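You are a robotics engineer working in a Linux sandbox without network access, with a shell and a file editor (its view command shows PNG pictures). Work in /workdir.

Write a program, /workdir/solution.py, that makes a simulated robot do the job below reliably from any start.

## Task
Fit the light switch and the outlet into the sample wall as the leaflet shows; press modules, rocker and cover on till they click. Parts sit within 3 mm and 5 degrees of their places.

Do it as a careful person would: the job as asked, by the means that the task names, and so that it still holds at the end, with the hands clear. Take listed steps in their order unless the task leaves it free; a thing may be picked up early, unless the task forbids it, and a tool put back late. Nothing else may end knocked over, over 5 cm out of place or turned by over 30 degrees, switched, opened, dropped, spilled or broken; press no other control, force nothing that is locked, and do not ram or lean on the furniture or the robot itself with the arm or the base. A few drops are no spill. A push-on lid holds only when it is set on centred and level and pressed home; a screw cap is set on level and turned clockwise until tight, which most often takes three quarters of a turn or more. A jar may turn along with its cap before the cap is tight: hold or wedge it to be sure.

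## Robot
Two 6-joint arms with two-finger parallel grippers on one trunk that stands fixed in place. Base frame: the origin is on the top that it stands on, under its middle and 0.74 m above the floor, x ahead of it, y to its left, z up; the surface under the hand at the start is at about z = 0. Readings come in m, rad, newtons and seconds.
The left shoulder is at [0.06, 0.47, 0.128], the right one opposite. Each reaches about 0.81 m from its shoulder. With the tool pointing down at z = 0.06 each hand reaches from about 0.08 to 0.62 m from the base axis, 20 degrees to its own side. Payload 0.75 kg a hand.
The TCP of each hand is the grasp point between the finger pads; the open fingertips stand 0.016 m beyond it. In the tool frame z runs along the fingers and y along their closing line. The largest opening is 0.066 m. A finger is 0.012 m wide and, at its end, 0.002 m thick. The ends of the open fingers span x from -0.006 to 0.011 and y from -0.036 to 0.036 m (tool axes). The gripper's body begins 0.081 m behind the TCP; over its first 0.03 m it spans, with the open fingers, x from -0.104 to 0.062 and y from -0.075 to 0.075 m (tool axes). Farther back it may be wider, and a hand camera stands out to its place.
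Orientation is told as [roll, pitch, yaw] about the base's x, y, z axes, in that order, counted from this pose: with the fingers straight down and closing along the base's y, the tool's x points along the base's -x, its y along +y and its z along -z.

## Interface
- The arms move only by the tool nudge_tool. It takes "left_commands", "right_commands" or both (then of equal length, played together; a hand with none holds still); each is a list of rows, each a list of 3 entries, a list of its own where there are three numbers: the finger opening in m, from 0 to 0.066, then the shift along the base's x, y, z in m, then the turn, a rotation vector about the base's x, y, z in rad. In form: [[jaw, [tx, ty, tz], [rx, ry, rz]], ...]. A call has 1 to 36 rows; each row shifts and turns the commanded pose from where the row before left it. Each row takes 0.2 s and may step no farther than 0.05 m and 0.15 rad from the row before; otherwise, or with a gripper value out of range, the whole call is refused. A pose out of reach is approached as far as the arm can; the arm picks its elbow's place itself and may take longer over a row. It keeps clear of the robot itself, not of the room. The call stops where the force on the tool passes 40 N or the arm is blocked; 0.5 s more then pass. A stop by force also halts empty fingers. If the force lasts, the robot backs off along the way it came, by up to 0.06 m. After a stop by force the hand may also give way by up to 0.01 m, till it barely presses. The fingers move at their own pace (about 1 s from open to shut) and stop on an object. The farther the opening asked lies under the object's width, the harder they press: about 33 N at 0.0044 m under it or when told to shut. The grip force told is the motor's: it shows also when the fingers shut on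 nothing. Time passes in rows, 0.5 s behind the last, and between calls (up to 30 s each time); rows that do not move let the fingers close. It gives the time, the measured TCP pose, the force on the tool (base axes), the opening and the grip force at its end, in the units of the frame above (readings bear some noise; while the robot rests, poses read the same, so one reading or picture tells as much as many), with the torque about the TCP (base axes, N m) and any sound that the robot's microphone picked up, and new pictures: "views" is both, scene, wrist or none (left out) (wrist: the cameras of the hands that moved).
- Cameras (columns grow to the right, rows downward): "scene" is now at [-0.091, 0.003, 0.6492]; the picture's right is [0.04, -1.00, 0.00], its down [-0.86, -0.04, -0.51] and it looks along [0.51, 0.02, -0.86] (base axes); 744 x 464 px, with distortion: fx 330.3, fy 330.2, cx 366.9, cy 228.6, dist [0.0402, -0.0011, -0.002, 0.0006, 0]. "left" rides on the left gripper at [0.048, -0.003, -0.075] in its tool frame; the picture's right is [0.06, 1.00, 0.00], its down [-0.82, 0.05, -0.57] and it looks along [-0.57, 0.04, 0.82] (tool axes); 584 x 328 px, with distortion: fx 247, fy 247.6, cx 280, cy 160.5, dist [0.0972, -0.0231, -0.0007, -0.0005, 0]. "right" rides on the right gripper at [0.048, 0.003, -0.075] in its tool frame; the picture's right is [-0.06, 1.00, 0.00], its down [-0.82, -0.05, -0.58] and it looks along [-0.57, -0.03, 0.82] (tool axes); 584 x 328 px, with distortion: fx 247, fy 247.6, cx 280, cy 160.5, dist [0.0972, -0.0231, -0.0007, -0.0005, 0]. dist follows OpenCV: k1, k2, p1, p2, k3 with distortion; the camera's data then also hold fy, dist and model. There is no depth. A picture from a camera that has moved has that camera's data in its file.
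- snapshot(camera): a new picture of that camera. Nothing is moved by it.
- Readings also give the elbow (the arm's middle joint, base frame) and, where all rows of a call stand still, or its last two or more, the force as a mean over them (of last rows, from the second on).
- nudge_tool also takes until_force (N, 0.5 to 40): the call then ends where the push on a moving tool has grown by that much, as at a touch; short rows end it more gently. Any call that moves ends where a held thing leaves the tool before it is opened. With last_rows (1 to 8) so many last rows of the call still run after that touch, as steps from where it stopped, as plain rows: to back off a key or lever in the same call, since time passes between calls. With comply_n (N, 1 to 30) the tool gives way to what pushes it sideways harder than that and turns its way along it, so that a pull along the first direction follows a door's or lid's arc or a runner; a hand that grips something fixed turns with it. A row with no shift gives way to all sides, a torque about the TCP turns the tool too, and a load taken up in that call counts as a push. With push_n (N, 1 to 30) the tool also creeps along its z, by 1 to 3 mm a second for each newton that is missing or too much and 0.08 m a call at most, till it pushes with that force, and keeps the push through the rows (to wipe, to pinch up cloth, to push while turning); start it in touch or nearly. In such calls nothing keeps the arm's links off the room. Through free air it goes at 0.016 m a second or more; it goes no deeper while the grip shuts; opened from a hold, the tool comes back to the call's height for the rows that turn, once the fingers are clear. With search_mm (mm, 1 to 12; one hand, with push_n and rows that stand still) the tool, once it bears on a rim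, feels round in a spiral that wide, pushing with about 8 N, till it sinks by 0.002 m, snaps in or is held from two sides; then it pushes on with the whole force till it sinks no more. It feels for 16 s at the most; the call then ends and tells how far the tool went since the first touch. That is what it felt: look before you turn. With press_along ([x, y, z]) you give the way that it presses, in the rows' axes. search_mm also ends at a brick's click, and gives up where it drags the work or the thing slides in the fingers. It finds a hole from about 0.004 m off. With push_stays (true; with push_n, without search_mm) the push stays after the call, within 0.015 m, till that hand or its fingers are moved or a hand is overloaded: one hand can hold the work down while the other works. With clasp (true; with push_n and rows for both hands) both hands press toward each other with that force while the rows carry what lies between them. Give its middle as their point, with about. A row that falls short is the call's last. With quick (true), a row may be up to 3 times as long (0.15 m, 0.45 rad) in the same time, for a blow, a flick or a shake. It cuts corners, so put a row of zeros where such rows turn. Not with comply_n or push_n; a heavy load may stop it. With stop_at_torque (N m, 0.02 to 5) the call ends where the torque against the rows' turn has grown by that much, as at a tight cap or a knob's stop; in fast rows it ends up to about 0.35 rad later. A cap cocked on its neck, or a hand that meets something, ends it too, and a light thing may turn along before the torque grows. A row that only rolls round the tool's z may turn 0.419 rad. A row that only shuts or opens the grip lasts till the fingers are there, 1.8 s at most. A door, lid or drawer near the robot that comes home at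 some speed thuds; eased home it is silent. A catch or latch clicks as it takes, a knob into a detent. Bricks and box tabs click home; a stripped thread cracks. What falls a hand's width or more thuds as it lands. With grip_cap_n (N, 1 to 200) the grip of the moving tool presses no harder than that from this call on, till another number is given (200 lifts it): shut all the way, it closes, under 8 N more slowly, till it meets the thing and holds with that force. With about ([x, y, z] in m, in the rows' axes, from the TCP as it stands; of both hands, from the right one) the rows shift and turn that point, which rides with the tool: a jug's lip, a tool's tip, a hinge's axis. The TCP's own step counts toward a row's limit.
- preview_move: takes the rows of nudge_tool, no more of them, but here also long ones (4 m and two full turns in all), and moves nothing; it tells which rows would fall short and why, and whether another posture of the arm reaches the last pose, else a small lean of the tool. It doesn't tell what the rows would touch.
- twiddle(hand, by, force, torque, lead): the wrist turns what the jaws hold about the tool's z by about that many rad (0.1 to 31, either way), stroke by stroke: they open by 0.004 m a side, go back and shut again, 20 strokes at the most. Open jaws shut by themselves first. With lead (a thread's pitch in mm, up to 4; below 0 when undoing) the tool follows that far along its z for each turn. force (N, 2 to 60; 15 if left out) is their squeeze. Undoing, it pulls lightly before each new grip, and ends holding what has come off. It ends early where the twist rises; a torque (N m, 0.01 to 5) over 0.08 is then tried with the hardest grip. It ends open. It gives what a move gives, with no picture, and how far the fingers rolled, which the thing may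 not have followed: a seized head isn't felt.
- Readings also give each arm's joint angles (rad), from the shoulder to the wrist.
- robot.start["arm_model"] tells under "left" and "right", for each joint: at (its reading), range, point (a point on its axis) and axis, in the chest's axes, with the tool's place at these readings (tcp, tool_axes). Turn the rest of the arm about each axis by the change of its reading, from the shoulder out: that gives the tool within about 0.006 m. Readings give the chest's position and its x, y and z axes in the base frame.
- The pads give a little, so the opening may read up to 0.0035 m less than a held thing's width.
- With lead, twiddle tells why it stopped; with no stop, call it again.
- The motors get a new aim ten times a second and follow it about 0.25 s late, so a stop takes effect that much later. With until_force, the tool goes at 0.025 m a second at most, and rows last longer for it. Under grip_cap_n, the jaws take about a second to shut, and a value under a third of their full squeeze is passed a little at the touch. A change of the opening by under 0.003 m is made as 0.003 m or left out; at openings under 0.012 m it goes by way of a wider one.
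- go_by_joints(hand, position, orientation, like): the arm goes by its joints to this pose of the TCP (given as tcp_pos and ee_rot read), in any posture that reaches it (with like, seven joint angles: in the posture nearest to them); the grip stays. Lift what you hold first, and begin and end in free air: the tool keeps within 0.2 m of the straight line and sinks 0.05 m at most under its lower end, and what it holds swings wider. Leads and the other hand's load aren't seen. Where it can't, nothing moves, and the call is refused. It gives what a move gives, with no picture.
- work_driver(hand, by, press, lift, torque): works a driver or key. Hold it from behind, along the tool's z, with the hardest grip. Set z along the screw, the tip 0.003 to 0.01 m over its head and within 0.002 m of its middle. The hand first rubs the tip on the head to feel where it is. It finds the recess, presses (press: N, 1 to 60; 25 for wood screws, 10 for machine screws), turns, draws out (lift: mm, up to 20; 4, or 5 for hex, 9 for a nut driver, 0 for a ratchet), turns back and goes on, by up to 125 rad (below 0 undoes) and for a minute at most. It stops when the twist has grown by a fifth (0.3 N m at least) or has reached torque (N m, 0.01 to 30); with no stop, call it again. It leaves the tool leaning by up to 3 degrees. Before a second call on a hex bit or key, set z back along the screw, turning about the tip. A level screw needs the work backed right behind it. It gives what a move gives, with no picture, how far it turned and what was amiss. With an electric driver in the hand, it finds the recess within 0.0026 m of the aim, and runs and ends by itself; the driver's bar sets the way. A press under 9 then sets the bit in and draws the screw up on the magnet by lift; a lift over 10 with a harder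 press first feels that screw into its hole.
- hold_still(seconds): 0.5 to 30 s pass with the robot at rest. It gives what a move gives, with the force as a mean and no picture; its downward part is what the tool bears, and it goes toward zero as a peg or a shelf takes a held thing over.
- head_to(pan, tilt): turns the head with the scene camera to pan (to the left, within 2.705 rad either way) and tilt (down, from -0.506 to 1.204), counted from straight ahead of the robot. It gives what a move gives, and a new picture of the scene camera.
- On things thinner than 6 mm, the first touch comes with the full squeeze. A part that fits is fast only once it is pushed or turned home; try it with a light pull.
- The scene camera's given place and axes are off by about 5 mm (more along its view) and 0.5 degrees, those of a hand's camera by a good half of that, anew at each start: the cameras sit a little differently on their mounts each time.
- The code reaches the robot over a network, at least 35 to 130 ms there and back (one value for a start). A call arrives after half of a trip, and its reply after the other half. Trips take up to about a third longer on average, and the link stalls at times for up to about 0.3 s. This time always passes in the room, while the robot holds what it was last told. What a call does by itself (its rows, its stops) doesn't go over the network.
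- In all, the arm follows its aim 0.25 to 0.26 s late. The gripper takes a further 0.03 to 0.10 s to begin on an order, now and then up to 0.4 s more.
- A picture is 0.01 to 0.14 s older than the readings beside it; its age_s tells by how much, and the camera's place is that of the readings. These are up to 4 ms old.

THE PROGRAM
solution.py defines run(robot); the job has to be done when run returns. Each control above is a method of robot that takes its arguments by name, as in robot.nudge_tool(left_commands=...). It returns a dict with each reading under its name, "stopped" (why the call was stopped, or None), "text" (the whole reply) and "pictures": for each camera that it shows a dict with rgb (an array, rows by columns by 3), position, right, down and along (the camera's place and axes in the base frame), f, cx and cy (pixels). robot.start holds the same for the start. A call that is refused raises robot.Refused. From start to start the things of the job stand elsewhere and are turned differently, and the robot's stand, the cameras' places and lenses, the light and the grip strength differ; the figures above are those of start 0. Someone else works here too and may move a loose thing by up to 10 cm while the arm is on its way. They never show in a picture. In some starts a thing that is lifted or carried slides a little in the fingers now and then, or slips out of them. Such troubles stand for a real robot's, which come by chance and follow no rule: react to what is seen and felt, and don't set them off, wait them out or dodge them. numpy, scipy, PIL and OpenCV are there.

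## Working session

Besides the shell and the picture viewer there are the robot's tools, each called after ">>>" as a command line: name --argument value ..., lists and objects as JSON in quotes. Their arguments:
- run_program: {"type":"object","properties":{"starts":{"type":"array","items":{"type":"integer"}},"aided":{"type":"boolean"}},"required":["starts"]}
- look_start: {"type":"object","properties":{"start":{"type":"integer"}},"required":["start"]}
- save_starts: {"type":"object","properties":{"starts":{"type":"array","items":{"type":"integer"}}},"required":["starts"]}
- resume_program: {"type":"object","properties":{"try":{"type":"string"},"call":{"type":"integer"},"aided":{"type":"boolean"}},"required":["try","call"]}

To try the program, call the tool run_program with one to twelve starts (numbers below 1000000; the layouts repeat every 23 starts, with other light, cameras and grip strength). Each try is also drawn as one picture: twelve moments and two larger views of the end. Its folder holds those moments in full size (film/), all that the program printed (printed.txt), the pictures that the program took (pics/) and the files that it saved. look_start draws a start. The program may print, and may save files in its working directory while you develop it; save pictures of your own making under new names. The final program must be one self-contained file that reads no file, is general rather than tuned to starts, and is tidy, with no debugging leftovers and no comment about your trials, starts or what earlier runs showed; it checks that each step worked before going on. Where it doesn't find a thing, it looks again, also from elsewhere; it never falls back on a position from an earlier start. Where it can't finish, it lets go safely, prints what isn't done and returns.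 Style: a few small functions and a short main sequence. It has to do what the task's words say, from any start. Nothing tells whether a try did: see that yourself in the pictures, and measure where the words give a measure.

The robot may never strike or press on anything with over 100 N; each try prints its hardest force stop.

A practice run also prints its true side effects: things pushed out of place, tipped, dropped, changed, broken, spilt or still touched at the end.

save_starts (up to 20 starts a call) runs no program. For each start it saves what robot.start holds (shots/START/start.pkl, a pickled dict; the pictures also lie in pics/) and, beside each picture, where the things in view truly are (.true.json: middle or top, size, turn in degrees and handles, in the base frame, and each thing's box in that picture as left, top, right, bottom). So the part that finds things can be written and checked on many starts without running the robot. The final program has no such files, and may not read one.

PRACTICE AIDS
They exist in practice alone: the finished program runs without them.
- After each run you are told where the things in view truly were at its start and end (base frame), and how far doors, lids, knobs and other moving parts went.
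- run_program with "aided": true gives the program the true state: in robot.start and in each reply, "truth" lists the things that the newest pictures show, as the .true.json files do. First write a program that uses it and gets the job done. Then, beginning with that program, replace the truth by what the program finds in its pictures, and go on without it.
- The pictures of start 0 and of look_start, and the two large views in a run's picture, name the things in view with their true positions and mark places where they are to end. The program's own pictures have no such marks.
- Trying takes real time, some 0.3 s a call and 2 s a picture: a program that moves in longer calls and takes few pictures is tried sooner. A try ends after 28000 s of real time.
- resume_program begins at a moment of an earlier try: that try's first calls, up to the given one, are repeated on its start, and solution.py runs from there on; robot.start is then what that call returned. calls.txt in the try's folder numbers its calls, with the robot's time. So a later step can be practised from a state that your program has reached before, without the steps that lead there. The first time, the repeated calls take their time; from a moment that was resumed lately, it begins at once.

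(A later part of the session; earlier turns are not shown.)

```bash
cd /workdir && ls runs/022_start4 && cat runs/022_start4/printed.txt | head; awk '/^\[3[6-9]\]|^\[40\]/' runs/022_start4/notes.txt | cut -c1-200; echo; awk '/^\[3[7-9]\]|^\[4[01]\]/' runs/022_start5/notes.txt | cut -c1-200
```

```text
calls.txt
film
film.png
log.pkl
notes.txt
pics
printed.txt
solution.py
TROUBLE the rocker is not where it was seen
['switch module', 'outlet module', 'frame', 'rocker', 'cover']
[36]   held 0.91 [ 0.03 -0.01 -0.02  0.32 -0.14  0.01] [ 1.22 -0.06 -2.72]
[36]   wall 0.86 144 [-0.19  0.36  0.39  0.08 -0.28  0.04] [0.06 0.09 0.08 0.32 0.08 0.14]
[36]     off [ 0.45 -0.22 -1.97 -0.16  0.34  0.01]
[36]     settle 0 [ 0.45 -0.22 -1.97 -0.16  0.34  0.01]
[36]     lower [ -0.54   0.2  -16.65  -0.1    0.62  -0.  ] [1.1, 2.9, 1.4] 12
[36]     lower [ -0.64   0.3  -16.55  -0.1    0.62  -0.  ] [-0.4, 0.3, 1.2] 16
[36]     lower [  0.58  -0.13 -15.57  -0.15   0.23   0.12] [-2.4, -3.0, 1.2] 18
[36]     lower [  0.42   0.14 -12.98   0.08   0.11   0.12] [-2.8, -3.2, 0.7] 17
[36]     lower [  0.11   0.41 -11.17   0.31   0.17   0.12] [-2.6, -5.0, 0.3] 18
[36]     lower [ -0.19  -0.02 -10.87   0.19   0.17   0.12] [-1.5, -2.6, 2.0] 21
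[36]     lower [-0.75 -1.31 -9.87 -0.09  0.34  0.12] [-0.2, -0.1, 2.8] 24
[36]     lower [-0.06 -0.05 -8.08  0.27  0.04 -0.63] [-3.8, -5.0, 2.9] 24
[36]     wiggle [-0.15  1.14  6.9 ] [-1.85 -0.14 -0.19] [0.1, -0.5, 5.3] 22
[36]     wiggle [-0.06 -0.    3.51] [-1.96 -0.42 -0.13] [-2.1, -3.2, 1.5] 20
[36]     wiggle [-0.21  0.06  1.81] [-2.08 -0.59 -0.19] [-2.4, -3.9, 0.9] 18
[36] TRIAL frame (1.5, 0) (1, -1) True 5.3 [ 0.29 -0.44] 17
[37]   held 0.96 [ 0.08 -0.03  0.1  -0.19 -0.66  0.03] [ 1.31 -0.1  -2.62]
[37]   wall 0.82 157 [ 0.27 -0.03  0.38  0.52  0.26 -0.05] [0.09 0.12 0.15 0.69 0.19 0.18]
[37]     settle 4 [-1.14  0.29  1.46 -0.02 -0.14  0.03]
[38]   held 0.96 [-0.03  0.01 -0.05 -0.03  0.22  0.01] [ 1.27 -0.09 -2.67]
[38]   wall 0.83 132 [-0.13 -0.24 -0.98 -0.42  0.12  0.08] [0.07 0.09 0.12 0.18 0.11 0.12]
[38]     off [-1.2   0.07  0.44 -0.41 -0.24  0.1 ]
[38]     settle 8 [-0.48 -0.02 -0.37 -0.41 -0.3  -0.07]
[38]     lower [ -0.47  -1.01 -15.07  -0.7   -0.36  -0.05] [-1.6, -3.9, 1.0] 11
[38]     lower [  0.46  -0.27 -12.7   -0.24  -0.76  -0.12] [-2.7, -4.6, 0.6] 9
[38]     lower [  0.6    0.18 -10.2   -0.07  -0.88  -0.13] [-2.4, -4.3, 0.5] 10
[38]     lower [ 0.48 -0.34 -9.6  -0.06 -0.81  0.21] [-3.5, -6.3, 1.0] 12
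[38]     lower [ 0.18 -0.58 -9.5   0.11 -0.81  0.21] [-5.2, -9.1, 3.2] 13
[38]     lower [-0.74 -1.38 -6.99  0.11 -0.75  0.2 ] [0.4, -0.3, 4.9] 11
[38]     wiggle [-0.34 -0.48  3.02] [-3.66  0.3   0.19] [1.7, 3.0, 2.8] 6
[38]   !! right pop None 401.8
[39]   wall 0.74 206 [ 0.25  0.52  0.26  0.25 -0.2  -0.32] [0.09 0.1  0.09 0.12 0.07 0.09]
[39]   check frame 0.98 [-0.27 -0.42  1.29 -1.   -0.2   0.07] [0.08 0.05 0.09 0.18 0.14 0.07]
[39] FITTED frame False
[39] fetch rocker right False 0.332 0.547 403.2
[40]   see rocker [(0.75, 0.0), (1.0, 1.0)] [-4.54  6.95  1.82  0.97  0.04 91.44]

[37]   held 0.94 [ 0.04  0.02  0.02  0.31 -0.26 -0.06] [ 1.08  0.03 -3.56]
[37]   wall 0.96 123 [-0.24 -0.    0.1   0.04  0.1   0.06] [0.07 0.08 0.13 0.2  0.1  0.13]
[37]     off [-1.51  0.15 -0.13  0.04  0.33  0.23]
[37]     settle 8 [-0.61  1.05 -2.62  0.26  0.33  0.02]
[37]     lower [ -0.89   0.06 -17.3    0.03   0.56   0.17] [3.3, -3.5, 0.3] 13
[37]     lower [ -0.55  -0.25 -17.42  -0.02   0.44   0.12] [0.9, -0.5, 0.3] 18
[37]     lower [ -0.87   0.3  -17.21   0.15   0.5    0.15] [2.3, -2.8, 2.7] 22
[37]     lower [  0.22  -0.26 -17.54  -0.02   0.22   0.19] [-1.6, 1.2, 1.4] 27
[37]     lower [  0.14   0.25 -15.35  -0.02   0.16   0.07] [-0.7, 2.3, 2.5] 27
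[37]     lower [  0.97   0.27 -13.09  -0.36  -0.25  -0.15] [-2.2, 2.1, 1.8] 25
[37]     lower [  1.01  -0.12 -10.11  -0.64  -0.37  -0.1 ] [-3.5, 4.5, -0.4] 23
[37]     lower [ 0.67  0.42 -9.69 -0.53 -0.26 -0.18] [-1.4, 1.7, 1.6] 27
[37]     lower [-1.81  0.43 -8.93 -0.48  0.32 -0.09] [1.8, -1.5, 3.5] 30
[37]     lower [-1.67  0.31 -8.65 -0.54  0.21 -0.07] [-1.5, 2.6, 3.8] 34
[37]     lower [-1.55  0.07 -8.65 -0.65  0.15 -0.05] [-3.3, 4.6, 5.7] 38
[37]     wiggle [-0.58  0.28  2.6 ] [-2.55  1.32 -0.31] [2.3, -0.8, 3.8] 27
[37] TRIAL frame (1.5, 0) (1, -1) True 4.5 [-0.08 -0.22] 14
[38]   held 0.96 [-0.04 -0.01 -0.02 -0.1   0.08  0.04] [ 1.03  0.02 -3.57]
[38]   wall 0.86 154 [ 0.2  -0.05 -0.15  0.11  0.13  0.17] [0.1  0.1  0.14 0.63 0.24 0.18]
[38]     settle 2 [ 0.6  -0.97  2.11 -0.43 -0.42 -0.05]
[39]   held 0.92 [ 0.04  0.02  0.    0.01 -0.16  0.01] [ 1.08  0.04 -3.57]
[39]   wall 0.9 119 [ 0.07  0.38 -0.05 -0.03 -0.23 -0.11] [0.07 0.08 0.12 0.19 0.09 0.13]
[39]     off [ 0.48 -0.5   2.07 -0.46 -0.48 -0.17]
[39]     settle 1 [ 0.28 -0.4   1.97 -0.46 -0.48 -0.17]
[39]     lower [ 0.11  0.12 -9.55 -0.57 -0.59  0.26] [-6.3, 8.2, -0.2] 4
[39]     lower [-0.39  0.9  -9.34 -0.34 -0.59  0.22] [-5.5, 6.0, 4.6] 11
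[39]     lower [-0.49  1.   -9.24 -0.34 -0.59  0.22] [-5.1, 7.0, 6.6] 15
[39]     wiggle [2.93 2.41 9.48] [-3.34  1.54  0.29] [-4.9, 5.5, 5.9] 12
[39]     wiggle [3.94 3.19 9.28] [-3.39  1.26  0.45] [-4.4, 4.8, 6.1] 13
[39]     wiggle [3.74 3.6  9.07] [-3.34  1.26  0.45] [-0.9, 0.8, 9.8] 16
[39]     wiggle [3.77 3.69 8.98] [-3.39  1.43  0.3 ] [-0.8, 0.5, 12.5] 17
[39] CAUGHT frame [-3.7   3.77 -8.98 -1.42 -3.39 -0.3 ]
[39]     settle 1 [-0.41  0.24 -0.56  0.04  0.1  -0.05]
[40]   held 0.9 [ 0.09 -0.06  0.03 -0.28 -0.96 -0.14] [ 1.16 -0.02 -3.54]
[40]   wall 0.95 124 [0.08 0.03 0.14 0.01 0.05 0.01] [0.07 0.08 0.12 0.19 0.09 0.12]
[40]     off [-0.09  0.23 -0.64  0.34  1.05  0.07]
[40]     settle 4 [-0.16  0.09 -3.42  0.52  0.3   0.05]
[40]     lower [ -1.19  -0.3  -17.71   0.52   0.41  -0.07] [-3.8, 3.7, 0.8] 11
[40]     lower [  0.07  -0.93 -14.27   0.07  -0.11  -0.08] [-5.5, 7.1, -0.5] 8
[40]     lower [ -0.07  -0.8  -12.3   -0.15  -0.28  -0.03] [-4.9, 5.6, -0.2] 6
[40]     lower [ -0.91   0.13 -10.98  -0.04  -0.17  -0.05] [-4.9, 5.8, -0.4] 8
[40]     lower [-1.64  0.87 -9.27  0.07 -0.05 -0.08] [-1.6, 1.8, 1.6] 10
[40]     lower [-0.3   0.55 -9.02 -0.04 -0.51 -0.16] [-4.8, 7.3, 0.6] 13
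[40]     lower [-0.26  0.52 -9.04 -0.15 -0.63 -0.19] [-5.7, 7.9, 4.2] 16
[40]     wiggle [ 0.1  -0.3   4.26] [-3.98  1.73 -0.45] [0.1, 0.1, 2.1] 8
[40]     wiggle [ 0.09 -0.13  4.17] [-4.09  1.73 -0.57] [-2.8, 3.0, 3.4] 10
[40]     wiggle [ 0.1  -0.17  3.99] [-4.2   1.73 -0.51] [-3.7, 4.2, 3.9] 12
[40]     wiggle [ 0.14 -0.38  3.59] [-4.26  1.61 -0.44] [-1.2, 0.8, 6.7] 16
[40]     wiggle [ 0.14 -0.38  3.19] [-4.26  1.61 -0.44] [0.1, 0.1, 8.8] 19
[40]     wiggle [ 0.34 -0.18  2.79] [-4.26  1.61 -0.44] [1.0, -0.9, 11.5] 21
[40]   !! left pop, pop None 486.8
[41]   wall 0.6 208 [ 1.05 -0.1  -0.09 -0.62 -0.03 -0.35] [0.13 0.13 0.13 0.18 0.1  0.16]
[41]   check frame 1.0 [-0.86 -0.42  1.19  0.45 -0.45  0.41] [0.07 0.05 0.09 0.2  0.13 0.06]
[41] FITTED frame False
[41] fetch rocker right True 0.387 0.682 113.1
```

```bash
cd /workdir && grep -n "pop\|snap" runs/*/notes.txt | cut -c1-120 | head -70; ls runs | tail -30; head -c 1500 runs/022_start4/calls.txt
```

```text
runs/012_start8/notes.txt:30:[12]   !! left snap None 74.6
runs/012_start8/notes.txt:61:[19]   !! right snap None 120.5
runs/013_start0/notes.txt:24:[11]   !! left snap None 65.0
runs/013_start0/notes.txt:58:[21]   !! right snap None 130.3
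runs/013_start8/notes.txt:26:[11]   !! left snap None 62.6
runs/013_start8/notes.txt:57:[18]   !! right snap None 117.1
runs/013_start8/notes.txt:126:[37]   !! left snap None 248.7
runs/013_start8/notes.txt:164:[46]   !! right snap None 308.1
runs/014_start0/notes.txt:40:[12]   !! left snap None 85.5
runs/014_start1/notes.txt:40:[12]   !! left snap None 79.1
runs/014_start1/notes.txt:91:[24]   !! right snap None 154.4
runs/014_start1/notes.txt:515:[84]   !! right snap None 792.1
runs/014_start1/notes.txt:560:[92]   !! right snap None 855.9
runs/014_start4/notes.txt:37:[11]   !! left snap None 63.2
runs/014_start4/notes.txt:68:[18]   !! right snap None 106.3
runs/014_start4/notes.txt:156:[38]   !! right snap None 257.8
runs/014_start4/notes.txt:194:[46]   !! right snap None 314.9
runs/014_start5/notes.txt:37:[11]   !! left snap None 77.2
runs/014_start5/notes.txt:81:[23]   !! left snap None 160.4
runs/014_start5/notes.txt:236:[53]   !! left snap None 428.7
runs/014_start5/notes.txt:306:[66]   !! left snap None 553.1
runs/015_start1/notes.txt:59:[12]   !! left snap None 107.8
runs/015_start1/notes.txt:93:[19]   !! right snap None 162.8
runs/015_start5/notes.txt:38:[12]   !! left snap None 72.0
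runs/015_start5/notes.txt:95:[29]   !! left snap None 179.9
runs/015_start5/notes.txt:520:[103]   !! left snap None 1062.4
runs/015_start5/notes.txt:790:[148]   !! left pop stopped in row 2 (left hand): it sank and bears again, or is held from
runs/015_start5/notes.txt:793:[149]   !! left snap None 1610.9
runs/015_start5/notes.txt:985:[175]   !! left pop None 2000.5
runs/019_start1/notes.txt:38:[12]   !! left snap None 81.9
runs/019_start1/notes.txt:72:[19]   !! right snap None 138.6
runs/019_start5/notes.txt:35:[11]   !! left snap None 74.9
runs/019_start5/notes.txt:78:[23]   !! left snap None 173.1
runs/022_start4/notes.txt:52:[11]   !! left snap None 82.0
runs/022_start4/notes.txt:81:[18]   !! right snap None 124.7
runs/022_start4/notes.txt:253:[38]   !! right pop None 401.8
runs/022_start4/notes.txt:430:[58]   !! right snap None 743.7
runs/022_start4/notes.txt:506:[69]   !! right pop None 870.8
runs/022_start4/notes.txt:616:[76]   !! right snap None 1049.8
runs/022_start5/notes.txt:33:[11]   !! left snap None 70.8
runs/022_start5/notes.txt:78:[22]   !! left snap None 159.0
runs/022_start5/notes.txt:252:[40]   !! left pop, pop None 486.8
runs/022_start5/notes.txt:447:[63]   !! left snap None 867.6
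runs/022_start5/notes.txt:679:[85]   !! left snap, snap None 1255.1
007_start8
008_start0
009_start8
010_start8
011_start0
011_start6
011_start8
012_start8
013_start0
013_start1
013_start8
014_start0
014_start1
014_start2
014_start3
014_start4
014_start5
015_start1
015_start5
016_start1
016_start5
017_start1
017_start5
018_start1
019_start1
019_start5
020_start1
021_start1
022_start4
022_start5
1 3.6 s nudge_tool
2 5.2 s nudge_tool
3 6.3 s head_to
4 13.2 s nudge_tool
5 17.4 s nudge_tool
6 21.7 s nudge_tool
7 26.2 s nudge_tool
8 31.2 s nudge_tool
9 33.1 s nudge_tool
10 33.9 s nudge_tool
11 34.7 s nudge_tool
12 35.5 s nudge_tool
13 37.0 s nudge_tool
14 38.7 s nudge_tool
15 40.0 s nudge_tool
16 41.2 s nudge_tool
17 43.8 s nudge_tool
18 45.6 s nudge_tool
19 46.4 s nudge_tool
20 47.1 s nudge_tool
21 48.1 s nudge_tool
22 49.0 s nudge_tool
23 50.0 s nudge_tool
24 50.9 s nudge_tool
25 51.6 s nudge_tool
26 52.5 s nudge_tool
27 53.5 s nudge_tool
28 54.2 s nudge_tool
29 55.0 s nudge_tool
30 55.7 s nudge_tool
31 56.5 s nudge_tool
32 57.2 s nudge_tool
33 58.0 s nudge_tool
34 58.8 s nudge_tool
35 59.5 s nudge_tool
36 60.3 s nudge_tool
37 61.0 s nudge_tool
38 61.8 s nudge_tool
39 65.1 s nudge_tool
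40 66.5 s nudge_tool
41 67.2 s nudge_tool
42 68.0 s nudge_tool
43 68.8 s nudge_tool
44 69.6 s nudge_tool
45 70.3 s nudge_tool
46 71.1 s nudge_tool
47 71.8 s nudge_tool
48 72.5 s nudge_tool
49 73.3 s nudge_tool
50 74.0 s nudge_tool
51 74.8 s nudge_tool
52 75.5 s nudge_tool
53 77.7 s nudge_tool
54 79.8 s nudge_tool
55 82.0 s nudge_tool
56 83.1 s nudge_tool
57 84.2 s nudge_tool
58 85.4 s nudge_tool
59 86.5 s nudge_tool
60 90.9 s nudge_tool
61 94.8 s nudge_tool
62 96.8 s nudge_tool
63 97.6 s nudge_tool
64 98.3 s nudge_tool
65 99.9 s nudge_tool
66 101.0 s nudge_tool
67 102.3 s nudge_tool
68 103.9 s nudge_tool
69 105.0 s nudge_tool
70 107.4 s nudge_tool
71 109.5 s nudge_tool
72 110.3 s nudge_t
```

```bash
cd /workdir && awk '/^\[6[5-9]\]/' runs/022_start4/notes.txt | cut -c1-150; awk '$2>398 && $2<404' runs/022_start4/calls.txt; awk '$2>866 && $2<874' runs/022_start4/calls.txt;  awk '$2>482 && $2<489' runs/022_start5/calls.txt
```

```text
[65]   held 0.87 [-0.07 -0.05  0.07  0.02  0.24 -0.11] [ -0.1    0.05 -15.49]
[65]   wall 0.66 439 [-0.15  0.09  0.64 -0.25  0.19  0.28] [0.07 0.05 0.12 0.12 0.07 0.05]
[65]     off [ 0.68 -0.54 -1.06  0.36 -0.    0.04]
[65]     settle 6 [ 0.45  0.16  1.13  0.53  0.22 -0.08]
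[65]     lower [  0.61   0.53 -13.11   1.05  -0.06  -0.04] [0.2, -0.1, 3.6] -1
[65]     lower [ 0.7   0.84 -7.05  1.62 -0.4  -0.07] [0.2, -0.3, 2.6] -3
[65]     wiggle [ 0.56 -0.94  4.08] [-1.79 -0.52  0.05] [-1.7, -4.4, 0.7] -6
[65] TRIAL cover (1.5, 1.5) (1, 1) True 3.2 [ 1.06 -0.44] 6
[65]     settle 2 [ 0.81 -0.22  0.27 -0.16 -0.3  -0.12]
[66]   held 0.87 [-0.01  0.02  0.    0.03 -0.1   0.04] [ -0.11   0.08 -15.48]
[66]   wall 0.65 450 [-0.05 -0.44 -0.41  0.05 -0.03 -0.16] [0.08 0.08 0.18 0.12 0.09 0.08]
[66]     off [ 0.68 -0.76 -0.47 -0.21 -0.35 -0.32]
[66]     settle 1 [-0.26 -0.49 -0.67 -0.09 -0.06 -0.15]
[66]     lower [ -1.46  -1.74 -20.76  -0.37   0.17   0.21] [2.4, 4.0, 1.3] 11
[66]     lower [ -1.06  -0.39 -20.77  -0.07   0.18   0.32] [0.0, -0.6, 0.7] 16
[66]     lower [  0.7    0.76 -19.99   0.2   -0.34  -0.05] [-2.4, -4.5, 0.4] 19
[66]     lower [  0.44  -0.16 -19.58  -0.03  -0.23  -0.04] [-1.3, -1.3, 2.0] 23
[66]     lower [ -0.09  -0.89 -19.37  -0.09  -0.17  -0.03] [0.3, 0.3, 2.4] 26
[66]     lower [  1.32   1.47 -14.93   0.78  -0.74  -0.07] [-3.2, -6.1, -0.3] 21
[66]     lower [ -0.13   0.97 -12.33   0.77  -0.46  -0.07] [-2.7, -3.7, 1.1] 21
[66]     lower [ -0.62   0.63 -10.74   0.89  -0.45   0.04] [-1.7, -3.8, 0.9] 21
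[66]     lower [-0.55  0.29 -9.35  1.01 -0.57  0.21] [-2.2, -5.3, 2.2] 21
[66]     lower [ 0.35  0.74 -5.37  1.29 -0.97 -0.09] [-3.2, -4.3, 1.6] 18
[66] TRIAL cover (1.5, 1.5) (-1, 1) True 2.1 [-0.82 -0.29] 8
[66]     settle 4 [ 0.56  0.2  -1.38  0.08  0.11 -0.04]
[67]   held 0.92 [ 0.16 -0.07 -0.08 -0.12  0.58 -0.14] [  0.05   0.01 -15.56]
[67]   wall 0.66 421 [ 0.06  0.5   0.77 -0.19  0.02  0.17] [0.12 0.05 0.12 0.12 0.07 0.05]
[67]     off [ 0.67  0.58 -0.43  0.48  0.25  0.27]
[67]     settle 8 [-0.24 -1.14  0.5   0.07  0.58  0.01]
[67]     lower [ -0.14  -0.32 -19.62   0.29   0.58  -0.12] [-0.3, -3.3, 1.2] 11
[67]     lower [  0.79   0.93 -16.24   0.76   0.19   0.14] [-2.6, -4.3, 0.7] 10
[67]     lower [  0.33   0.1  -15.64   0.71   0.3    0.15] [-1.6, -2.2, 0.8] 12
[67]     lower [ -0.    -0.82 -15.13   0.48   0.36   0.16] [0.7, -0.7, 3.3] 15
[67]     lower [ -0.24  -1.02 -15.03   0.47   0.42  -0.01] [-1.0, 0.2, 5.9] 19
[67]     lower [ -0.14  -0.92 -15.03   0.47   0.42  -0.01] [-2.8, -5.1, 4.6] 24
[67]     wiggle [-0.52  0.34 12.87] [-1.09  0.29  0.15] [-2.4, -4.8, 5.2] 18
[67]     wiggle [ 0.08  0.36 11.99] [-1.2   0.11 -0.08] [-1.1, -0.9, 7.8] 19
[67]     wiggle [ 0.27  0.78 11.6 ] [-1.2  -0.06  0.16] [-3.3, -7.8, 6.9] 20
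[67]     wiggle [ 0.01  0.92 11.39] [-1.15  0.06  0.33] [-1.2, -3.3, 11.0] 24
[67]     wiggle [ 0.01  0.92 11.29] [-1.15  0.06  0.33] [0.2, 0.0, 13.1] 27
[67] TRIAL cover (1.5, 1.5) (-1, -1) False -4.0 [-0.49  0.42] 22
[67]     settle 2 [ 0.93  0.66  0.9   0.08 -0.44  0.09]
[68]   held 0.93 [ 2.49 -0.06  0.95 -0.34 -8.81 -0.06] [  2.54  -0.05 -14.61]
[68]   wall 0.65 422 [ 0.25 -0.6  -0.77  0.29  0.23 -0.19] [0.1  0.05 0.1  0.11 0.06 0.05]
[68]     off [ 0.6  -3.06 -1.24 -8.62  0.14 -0.08]
[68]     settle 2 [-0.23 -0.48 -0.1  -0.02  0.07  0.16]
[69]   held 0.81 [ 0.22 -0.06 -0.05 -0.27 -0.48  0.06] [  2.76  -0.1  -14.66]
[69]   wall 0.69 438 [-0.21  0.65 -0.46  0.05 -0.44  0.06] [0.07 0.05 0.12 0.11 0.07 0.05]
[69]     off [-0.38 -0.25 -0.52 -0.45 -0.12  0.14]
[69]     settle 0 [-0.38 -0.25 -0.52 -0.45 -0.12  0.14]
[69]     lower [ -0.65   0.15 -18.07   0.13  -0.34   0.15] [-5.5, -9.6, -1.2] 1
[69]     lower [ -0.07   0.35 -13.81   0.52  -0.52   0.04] [-4.5, -8.4, -2.4] 3
[69]     lower [ -0.58  -0.68 -12.8    0.46  -0.52  -0.07] [-1.4, -2.6, 4.0] 7
[69]     lower [-0.46  0.19 -8.86  0.98 -0.74 -0.11] [-3.2, -8.1, 0.3] 3
[69]     lower [-0.51  0.28 -6.48  1.15 -0.86 -0.22] [-3.4, -8.2, 1.3] 6
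[69]     wiggle [-1.16 -0.22  6.19] [-2.35  0.23 -0.21] [-1.3, -1.7, 3.2] 5
[69]     wiggle [-1.46 -0.05  6.09] [-2.24  0.23 -0.08] [-1.1, -3.9, 4.3] 8
[69]     wiggle [-1.17 -0.21  6.  ] [-2.29  0.06 -0.31] [-4.0, -7.8, 5.0] 10
[69]     wiggle [-1.47 -0.06  5.9 ] [-2.24  0.06 -0.19] [0.1, -2.8, 6.8] 12
[69]     wiggle [-1.47  0.03  5.8 ] [-2.3   0.06  0.03] [1.0, -2.4, 8.7] 15
[69]   !! right pop None 870.8
[69]     wiggle [-1.43  0.42  5.09] [-2.3   0.18 -0.08] [-1.0, -2.5, 11.8] 18
[69] TRIAL cover (1.5, 1.5) (1, -1) True 2.2 [-0.93 -0.08] 25
[69]     settle 2 [ 0.82 -0.7  -0.61 -0.39 -0.06 -0.15]
315 400.7 s nudge_tool
316 401.8 s nudge_tool
317 403.2 s nudge_tool
654 867.5 s nudge_tool
655 870.8 s nudge_tool
656 872.0 s nudge_tool
657 872.7 s nudge_tool
658 873.5 s nudge_tool
346 485.6 s nudge_tool
347 486.8 s nudge_tool
348 488.4 s nudge_tool
```

View /workdir/runs/022_start4/film.png

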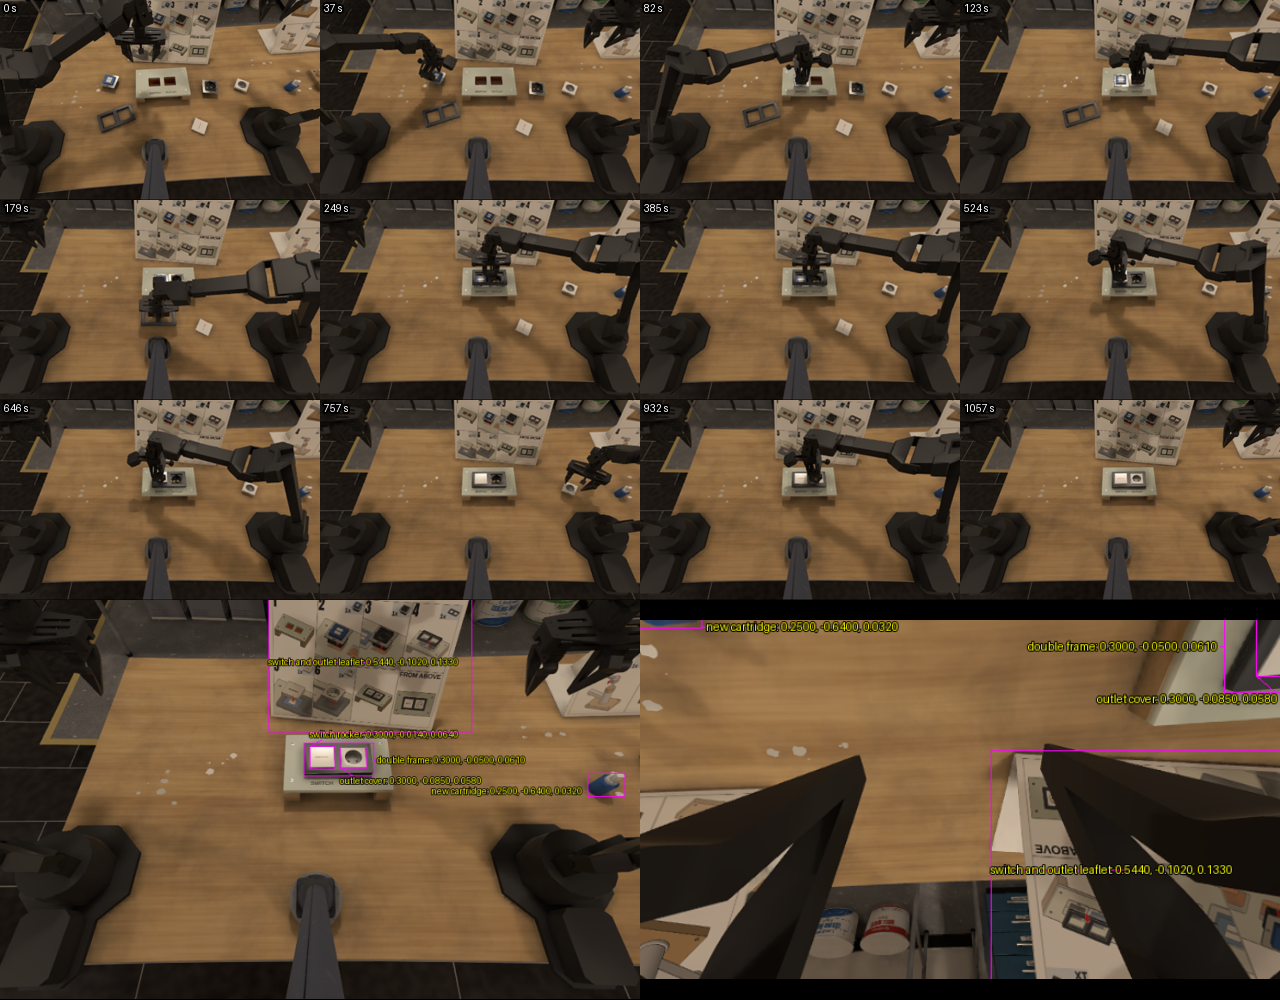

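```bash
cd /workdir && for r in 013_start8 014_start1 014_start4 014_start5 015_start5 019_start5; do echo == $r; awk '/fetch cover/{f=1} f' runs/$r/notes.txt | grep -v "settle\|see \|held\|width\|wall \|off " | cut -c1-130 | head -40; done
```

```text
== 013_start8
[38] fetch cover right False 0.281 0.581 193.1
[39]   key [1. 0.]
[45]     lower [  0.21   1.41 -17.57   0.19  -0.18   0.14] [1.7, 3.7, 2.6]
[45]     lower [ -0.1    1.7  -13.57   0.18  -0.18  -0.09] [2.3, 4.5, 3.1]
[45]     lower [  0.72   0.51 -12.35   0.01  -0.41  -0.08] [-0.1, 0.4, 2.2]
[45]     lower [ 0.16 -0.18 -9.45 -0.16 -0.3   0.04] [0.8, 1.8, 2.5]
[45]     lower [ 0.06 -0.38 -7.85 -0.16 -0.3   0.04] [0.9, 0.8, 3.0]
[45]     lower [ 0.16  0.65 -4.15 -0.1  -0.3   0.04] [0.6, 2.7, 3.2]
[45]     lower [ 0.14  0.46 -2.44 -0.27 -0.07  0.04] [3.5, 9.3, 9.8]
[45]     lower [ 0.04  0.34 -2.43 -0.51  0.1  -0.01] [3.5, 7.7, 11.4]
[45]     lower [ 0.07  0.25 -2.43 -0.68  0.21 -0.06] [1.4, 6.2, 12.7]
[46]   check cover 0.85 [ 0.3  -0.3   0.33 -0.19 -0.07  0.02] [0.13 0.08 0.24 0.52 0.44 0.24]
[46]     lower [ 0.56  0.66 -6.62  0.05  0.    0.01] [-2.5, -4.7, 0.6]
[46]     lower [ 0.23  0.89 -4.63  0.16  0.12  0.01] [1.5, 1.6, 2.6]
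[46]     lower [ 0.12  0.86 -0.62  0.04  0.11 -0.1 ] [1.8, 3.2, 4.9]
[46]     lower [ 0.08  0.69 -0.4  -0.24  0.28  0.02] [4.5, 7.7, 9.9]
[46]     lower [ 0.16  0.64 -0.39 -0.41  0.34  0.03] [2.5, 4.5, 10.8]
[46]     press 15 11.5 [-4.1, -9.1, 12.1] [300.43  25.17  67.68] [-0.29 -0.52  0.  ] False
[46]   !! right snap None 308.1
[46]     press 15 18.3 [1.3, 2.1, 18.2] [299.99  24.74  66.99] [-0.12 -0.41 -0.  ] True
[47]   check cover 0.89 [ 0.33  0.09 -1.35 -1.02 -0.56 -0.66] [0.23 0.09 0.29 0.59 0.71 0.28]
[47] FITTED cover True
[47] real 232 cpu 12
== 014_start1
[85] fetch cover right False 0.415 0.499 795.9
[86]   key [0. 1.]
[91]     lower [  0.63  -1.25 -19.33  -0.04   0.07  -0.17] [2.8, 3.8, 1.1]
[91]     lower [  1.11   0.11 -19.18   0.48  -0.09  -0.17] [-2.4, -3.9, 0.1]
[91]     lower [ -0.13  -0.25 -19.37   0.36   0.23   0.06] [-1.8, -3.2, 0.8]
[91]     lower [ -0.42   0.52 -16.91   0.7    0.15  -0.29] [-2.7, -3.8, 0.7]
[91]     lower [  0.97  -0.43 -15.69   0.59  -0.21  -0.18] [-2.4, -3.4, 1.0]
[91]     lower [  0.5    0.43 -11.65   1.11  -0.44  -0.07] [-2.5, -5.1, 0.3]
[91]     down [ 0.61 -0.35 -9.13 -0.04 -0.23  0.12]
[91]     lower [ 0.17 -0.18 -8.73 -0.09  0.06  0.12] [1.3, 3.0, 2.1]
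[91]     lower [ 0.2  -0.18 -8.42 -0.1  -0.05 -0.05] [0.7, 0.7, 3.5]
[91]     lower [-0.07 -0.28 -7.63 -0.1   0.07 -0.17] [-1.3, -0.9, 4.8]
[91]     lower [ 0.02  0.21 -4.04  0.08 -0.06  0.12] [-1.5, -2.5, 2.3]
[91]     lower [-0.13 -0.09 -3.34  0.08 -0.17  0.06] [-3.1, -3.7, 3.8]
[91]     lower [-0.13 -0.09 -3.34  0.08 -0.17  0.06] [-3.6, -3.7, 7.5]
[91]     lower [-0.13 -0.09 -3.24  0.08 -0.17  0.06] [-3.0, -5.4, 9.2]
[92]   check cover 1.0 [-0.1   0.04  0.46 -0.   -0.   -0.98] [0.11 0.07 0.23 0.57 0.45 0.22]
[92]     lower [ 0.    0.39 -6.52  0.22 -0.11 -0.  ] [0.2, 0.3, 1.9]
[92]     lower [-0.18 -0.05 -3.74  0.45 -0.17 -0.  ] [0.2, -1.3, 1.6]
[92]     lower [-0.15 -0.08 -1.03  0.33 -0.28 -0.  ] [-0.7, -3.6, 4.3]
[92]     lower [-0.15 -0.18 -1.03  0.33 -0.28 -0.  ] [-1.3, -3.5, 7.1]
[92]     lower [-0.25 -0.35 -1.04  0.45 -0.28 -0.  ] [-2.7, -5.5, 5.5]
[92]     lower [-0.25 -0.45 -1.04  0.45 -0.28 -0.  ] [0.0, -0.5, 10.7]
[92]     press 15 13.6 [0.4, -2.4, 12.9] [302.83 -78.44  67.93] [ 0.4   0.39 -0.  ] False
[92]   !! right snap None 855.9
[92]     press 20 20.0 [2.5, 1.5, 20.5] [303.18 -78.61  67.22] [0.18 0.27 0.  ] True
[93]   check cover 1.0 [ 0.01  0.18 -1.34  0.21  0.02 -1.08] [0.11 0.07 0.23 0.55 0.45 0.22]
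[93] FITTED cover True
[93] ['switch module', 'outlet module', 'frame', 'rocker', 'cover']
[93] real 693 cpu 27
== 014_start4
[39] fetch cover right False 0.294 0.493 261.4
[40]   key [0. 1.]
[45]     lower [ -0.26   0.44 -10.62   1.25   0.07   0.07] [-2.9, -5.5, 0.6]
[45]     down [ 0.34  0.12 -4.98  0.62  0.07  0.1 ]
[45]     lower [ 0.55 -0.3  -4.46  0.39 -0.17 -0.01] [-0.7, 0.9, 8.2]
[45]     lower [ 0.55 -0.3  -4.36  0.39 -0.17 -0.01] [-2.7, -2.9, 8.0]
[45]     lower [ 0.29 -0.35 -4.17  0.5  -0.05 -0.13] [-4.5, -4.0, 9.3]
[46]   check cover 1.0 [-0.23  0.17  0.44 -0.19 -0.2  -0.02] [0.12 0.08 0.24 0.53 0.44 0.23]
[46]     lower [-0.09  0.07 -7.04  0.24  0.21 -0.19] [-0.4, 0.7, 1.9]
[46]     lower [-0.79 -0.86 -4.83  0.13  0.21 -0.12] [0.3, 1.9, 2.8]
[46]     lower [ 0.13  1.09 -1.87  0.72 -0.06  0.37] [-0.7, -1.3, 1.6]
[46]     lower [-0.73 -0.38 -0.55  0.43  0.05  0.09] [-1.0, -1.4, 3.9]
[46]     lower [-0.73 -0.38 -0.45  0.43  0.05  0.09] [-0.8, -1.7, 6.5]
[46]     lower [-0.6  -0.28 -0.35  0.43 -0.07  0.09] [-2.3, -4.7, 6.0]
[46]     lower [-0.68 -0.19 -0.34  0.42 -0.24 -0.25] [-1.8, -2.8, 8.0]
[46]     lower [-0.64 -0.16 -0.25  0.54 -0.36 -0.14] [-2.6, -5.9, 9.6]
[46]     press 15 14.2 [-1.1, -1.7, 13.5] [298.45 -83.39  67.24] [ 0.52  0.38 -0.  ] False
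[46]   !! right snap None 314.9
[46]     press 20 17.5 [-0.5, -0.9, 17.5] [298.75 -83.41  66.34] [0.52 0.43 0.  ] True
[47]   check cover 1.0 [-0.22  0.1  -1.01 -0.   -0.14 -0.3 ] [0.12 0.08 0.25 0.53 0.43 0.24]
[47] FITTED cover True
[47] ['switch module', 'outlet module', 'frame', 'rocker', 'cover']
[47] real 251 cpu 12
== 014_start5
[54] fetch cover right True 0.383 0.623 312.6
[55]   key [0. 1.]
[59]   key [1. 0.]
[64]     lower [ -0.69  -0.07 -17.55   0.1    0.73  -0.17] [-1.8, 3.0, 1.2]
[64]     lower [  0.45   1.15 -15.82   0.33   0.45  -0.13] [-1.6, 1.9, 3.0]
[64]     lower [ -0.32  -0.47 -12.9   -0.3    0.56   0.01] [-1.2, 2.4, 1.8]
[64]     down [ 0.41 -0.2  -8.25  0.05 -0.07 -0.08]
[64]     lower [ 0.31 -0.27 -7.74  0.11 -0.07 -0.08] [1.9, -3.4, 8.5]
[64]     lower [ 0.51 -0.47 -7.54  0.11 -0.07 -0.08] [1.7, -2.1, 9.3]
[64]     lower [ 0.51 -0.47 -7.44  0.11 -0.07 -0.08] [-0.9, 0.8, 13.0]
[64] CAUGHT cover [ 0.51 -0.47 -7.44  0.11 -0.07 -0.08]
[65]     lower [  0.56   0.35 -21.69  -0.3   -0.19   0.01] [-0.4, -0.4, -0.5]
[65]     lower [ -0.33  -0.18 -21.7   -0.35  -0.02   0.01] [-1.1, 1.5, 0.1]
[65]     lower [ -0.59   0.12 -21.5   -0.36   0.1    0.02] [-1.7, 3.5, 2.5]
[65]     lower [  0.92   0.75 -20.59  -0.3   -0.3    0.  ] [-3.0, 3.4, 0.6]
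[65]     lower [  0.95  -0.03 -18.33  -0.64  -0.36   0.01] [-2.3, 4.8, 1.3]
[65]     lower [ -1.15  -1.1  -15.5   -1.15  -0.02   0.15] [-2.3, 4.9, 0.4]
[65]     lower [ -0.85   0.14 -14.76  -0.88  -0.09  -0.37] [-1.4, 1.8, 2.1]
[65]     lower [  0.45  -0.02 -13.47  -0.99  -0.49  -0.27] [-0.6, 4.0, 3.0]
[65]     lower [ -0.23   0.14 -11.01  -1.26  -0.47   0.31] [-1.7, 1.7, 1.0]
[65]     down [  0.45  -0.29 -10.28  -0.18  -0.01   0.12]
[65]     lower [ 0.43 -0.44 -7.65  0.11  0.22  0.12] [4.7, -7.4, 2.8]
[65]     lower [-0.34  0.17 -7.63  0.32  0.44 -0.28] [-2.0, 3.4, 1.2]
[65]     lower [-0.37  0.18 -7.53  0.33  0.44 -0.05] [-1.3, 4.4, 4.1]
[65]     lower [-0.32  0.11 -6.32  0.39  0.33 -0.  ] [-0.2, 0.1, 5.4]
[65]     lower [-0.23  0.08 -5.33  0.34  0.33  0.11] [-1.5, 1.9, 6.1]
[65]     lower [-0.17  0.01 -5.24  0.21  0.27 -0.11] [-4.9, 10.6, 4.3]
[65]     lower [-0.15  0.19 -4.44  0.16  0.21 -0.05] [-4.3, 5.3, 6.1]
[65]     lower [-0.15  0.19 -4.44  0.16  0.21 -0.05] [-2.9, 4.1, 9.2]
[65]     lower [-0.15  0.23 -4.06  0.04  0.21 -0.05] [-4.0, 5.5, 11.4]
[66]   check cover 1.0 [-0.08 -0.09  1.23  0.37 -0.24  0.49] [0.12 0.08 0.23 0.55 0.45 0.23]
[66]     lower [-0.26  0.55 -8.01  0.27 -0.04  0.22] [-0.7, -1.2, 4.1]
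[66]     lower [ 0.55 -0.29 -4.05 -0.26 -0.34 -0.16] [-1.0, 0.4, 1.9]
[66]     lower [-0.7   0.11 -1.45 -0.26 -0.17 -0.16] [0.1, -0.8, 3.8]
[66]     lower [-0.85  0.22 -1.35 -0.25 -0.1   0.24] [0.0, 0.7, 7.6]
[66]     lower [-0.59  0.12 -1.25 -0.25 -0.27  0.18] [-2.7, 4.6, 6.6]
[66]     lower [-0.39  0.34 -1.04 -0.15 -0.51 -0.34] [-4.6, 7.0, 8.3]
[66]   !! left snap None 553.1
[66]     press 15 15.8 [-3.5, 4.5, 15.4] [311.86  66.62  67.36] [-0.52  0.39 -0.  ] True
[67]   check cover 1.0 [-0.16 -0.26 -0.78 -0.2   0.03  0.95] [0.12 0.08 0.23 0.52 0.43 0.23]
== 015_start5
[104] fetch cover right True 0.383 0.623 809.4
[114]     lower [ -0.84   1.66 -21.18  -0.24  -0.44  -0.15] [-2.0, 2.2, 0.2]
[114]     lower [  0.41  -0.48 -19.04  -0.92  -0.78   0.14] [-1.2, 1.4, 2.0]
[114]     lower [  0.07   0.37 -15.55  -1.03  -0.89   0.08] [-2.6, 3.7, 0.6]
[114]     lower [ -0.06   0.18 -12.96  -1.21  -1.01  -0.03] [-4.7, 7.2, -0.3]
[115] SEARCH cover [  0.33  -1.06 -12.96  -1.21  -1.01  -0.03] -> [ 0.38 -0.81 -6.51  0.66 -1.13 -1.27] [-12.3, 3.1, 6.8] 17.9 ['t
[115]    lifted 7 [-23.88 -23.48 -24.89  -1.43  -0.7   -3.78]
[116]     lower [ -0.26   0.6  -21.28  -0.16  -0.08   0.05] [-1.6, 4.2, 0.8]
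[116]     lower [  0.71  -0.81 -18.02  -0.79  -0.6    0.03] [-5.5, 9.6, -1.6]
[116]     lower [  0.87  -0.8  -16.04  -0.96  -0.72   0.03] [-4.6, 8.6, 0.6]
[116]     lower [  0.41  -0.14 -15.63  -0.84  -0.6    0.03] [-2.1, 6.2, 7.0]
[116]     lower [ -0.94   1.2  -14.21  -0.56  -0.31   0.04] [-1.4, 4.3, 3.4]
[117]    lifted 3 [  1.07  -2.07 -20.95   0.64   0.35  -0.45]
[118]     lower [  0.31   0.37 -17.57  -0.59  -0.1   -0.05] [-2.0, 3.9, 1.7]
[118]     lower [  0.34  -0.14 -16.19  -0.81  -0.21   0.24] [-0.4, -1.3, 3.0]
[118]     lower [ -0.23  -0.48 -14.22  -1.1   -0.22   0.02] [-2.3, 3.8, 2.4]
[119]    lifted 4 [  1.26  -1.51 -23.63   1.1    0.1   -0.35]
[121]     lower [ -0.08   1.11 -17.87   0.57  -0.52   0.16] [-3.5, 5.3, 1.3]
[121]     lower [  0.53  -0.1  -14.63  -0.06  -0.7   -0.01] [-3.6, 7.9, -0.2]
[121]     lower [  0.79  -0.44 -13.86  -0.35  -0.81  -0.01] [-7.0, 11.9, 4.0]
[122]    lifted 4 [  2.93  -3.41 -21.86   0.6   -0.61  -0.09]
[123]     lower [  0.25  -0.25 -17.63  -0.48   0.27  -0.16] [-4.5, 7.0, -0.4]
[123]     lower [  1.3   -0.11 -15.64  -0.59  -0.02  -0.24] [-3.6, 6.0, 0.6]
[123]     lower [  0.5    0.75 -14.43  -0.47   0.16  -0.06] [-2.0, 1.3, 3.2]
[123]     lower [  1.14   0.35 -11.67  -0.87  -0.13  -0.07] [-5.5, 9.0, -0.5]
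[124] SEARCH cover [  0.08  -0.4  -11.67  -0.87  -0.13  -0.07] -> [-0.17 -0.03 -6.67 -0.74  0.85  0.65] [3.2, -8.8, 8.0] 17.6 ['th
[124]    lifted 5 [ -0.18  -3.86 -21.87   1.11   0.8    0.48]
[126]     lower [  0.91   0.42 -17.74  -0.02  -0.4   -0.06] [0.9, -1.1, 3.9]
[126]     lower [  0.09  -0.77 -13.48  -0.42  -0.17   0.1 ] [-0.6, 3.3, 1.0]
[126]     lower [ -0.34   0.21 -12.96  -0.25  -0.12   0.1 ] [0.3, 0.9, 5.2]
[126]     down [ -0.43  -0.1  -12.13   0.15   0.06   0.1 ]
[126]     lower [ -0.43  -0.3  -11.63   0.15   0.06   0.1 ] [2.3, -2.6, 13.2]
[126]     lower [ -0.25  -0.92 -10.14   0.09   0.12   0.11] [1.1, -1.6, 14.3]
[126]     lower [-0.07 -1.05 -9.81  0.26 -0.23 -0.16] [-1.0, 4.2, 15.5]
[126]     lower [-0.29 -1.04 -9.51  0.26 -0.39 -0.07] [-1.7, 4.5, 15.9]
[126] CAUGHT cover [-0.29 -1.04 -9.51  0.26 -0.39 -0.07]
[128]     lower [  0.11   0.43 -13.41   0.28  -0.09  -0.18] [2.7, -4.5, 2.2]
[128]     lower [ -0.25   0.54 -11.91   0.3   -0.09   0.34] [2.0, -5.6, 1.7]
[128]     down [ 0.02 -0.41 -9.23  0.2  -0.08  0.57]
[128]     lower [ 0.04 -0.35 -7.41  0.33  0.29 -0.25] [6.1, -9.7, 8.6]
== 019_start5
```

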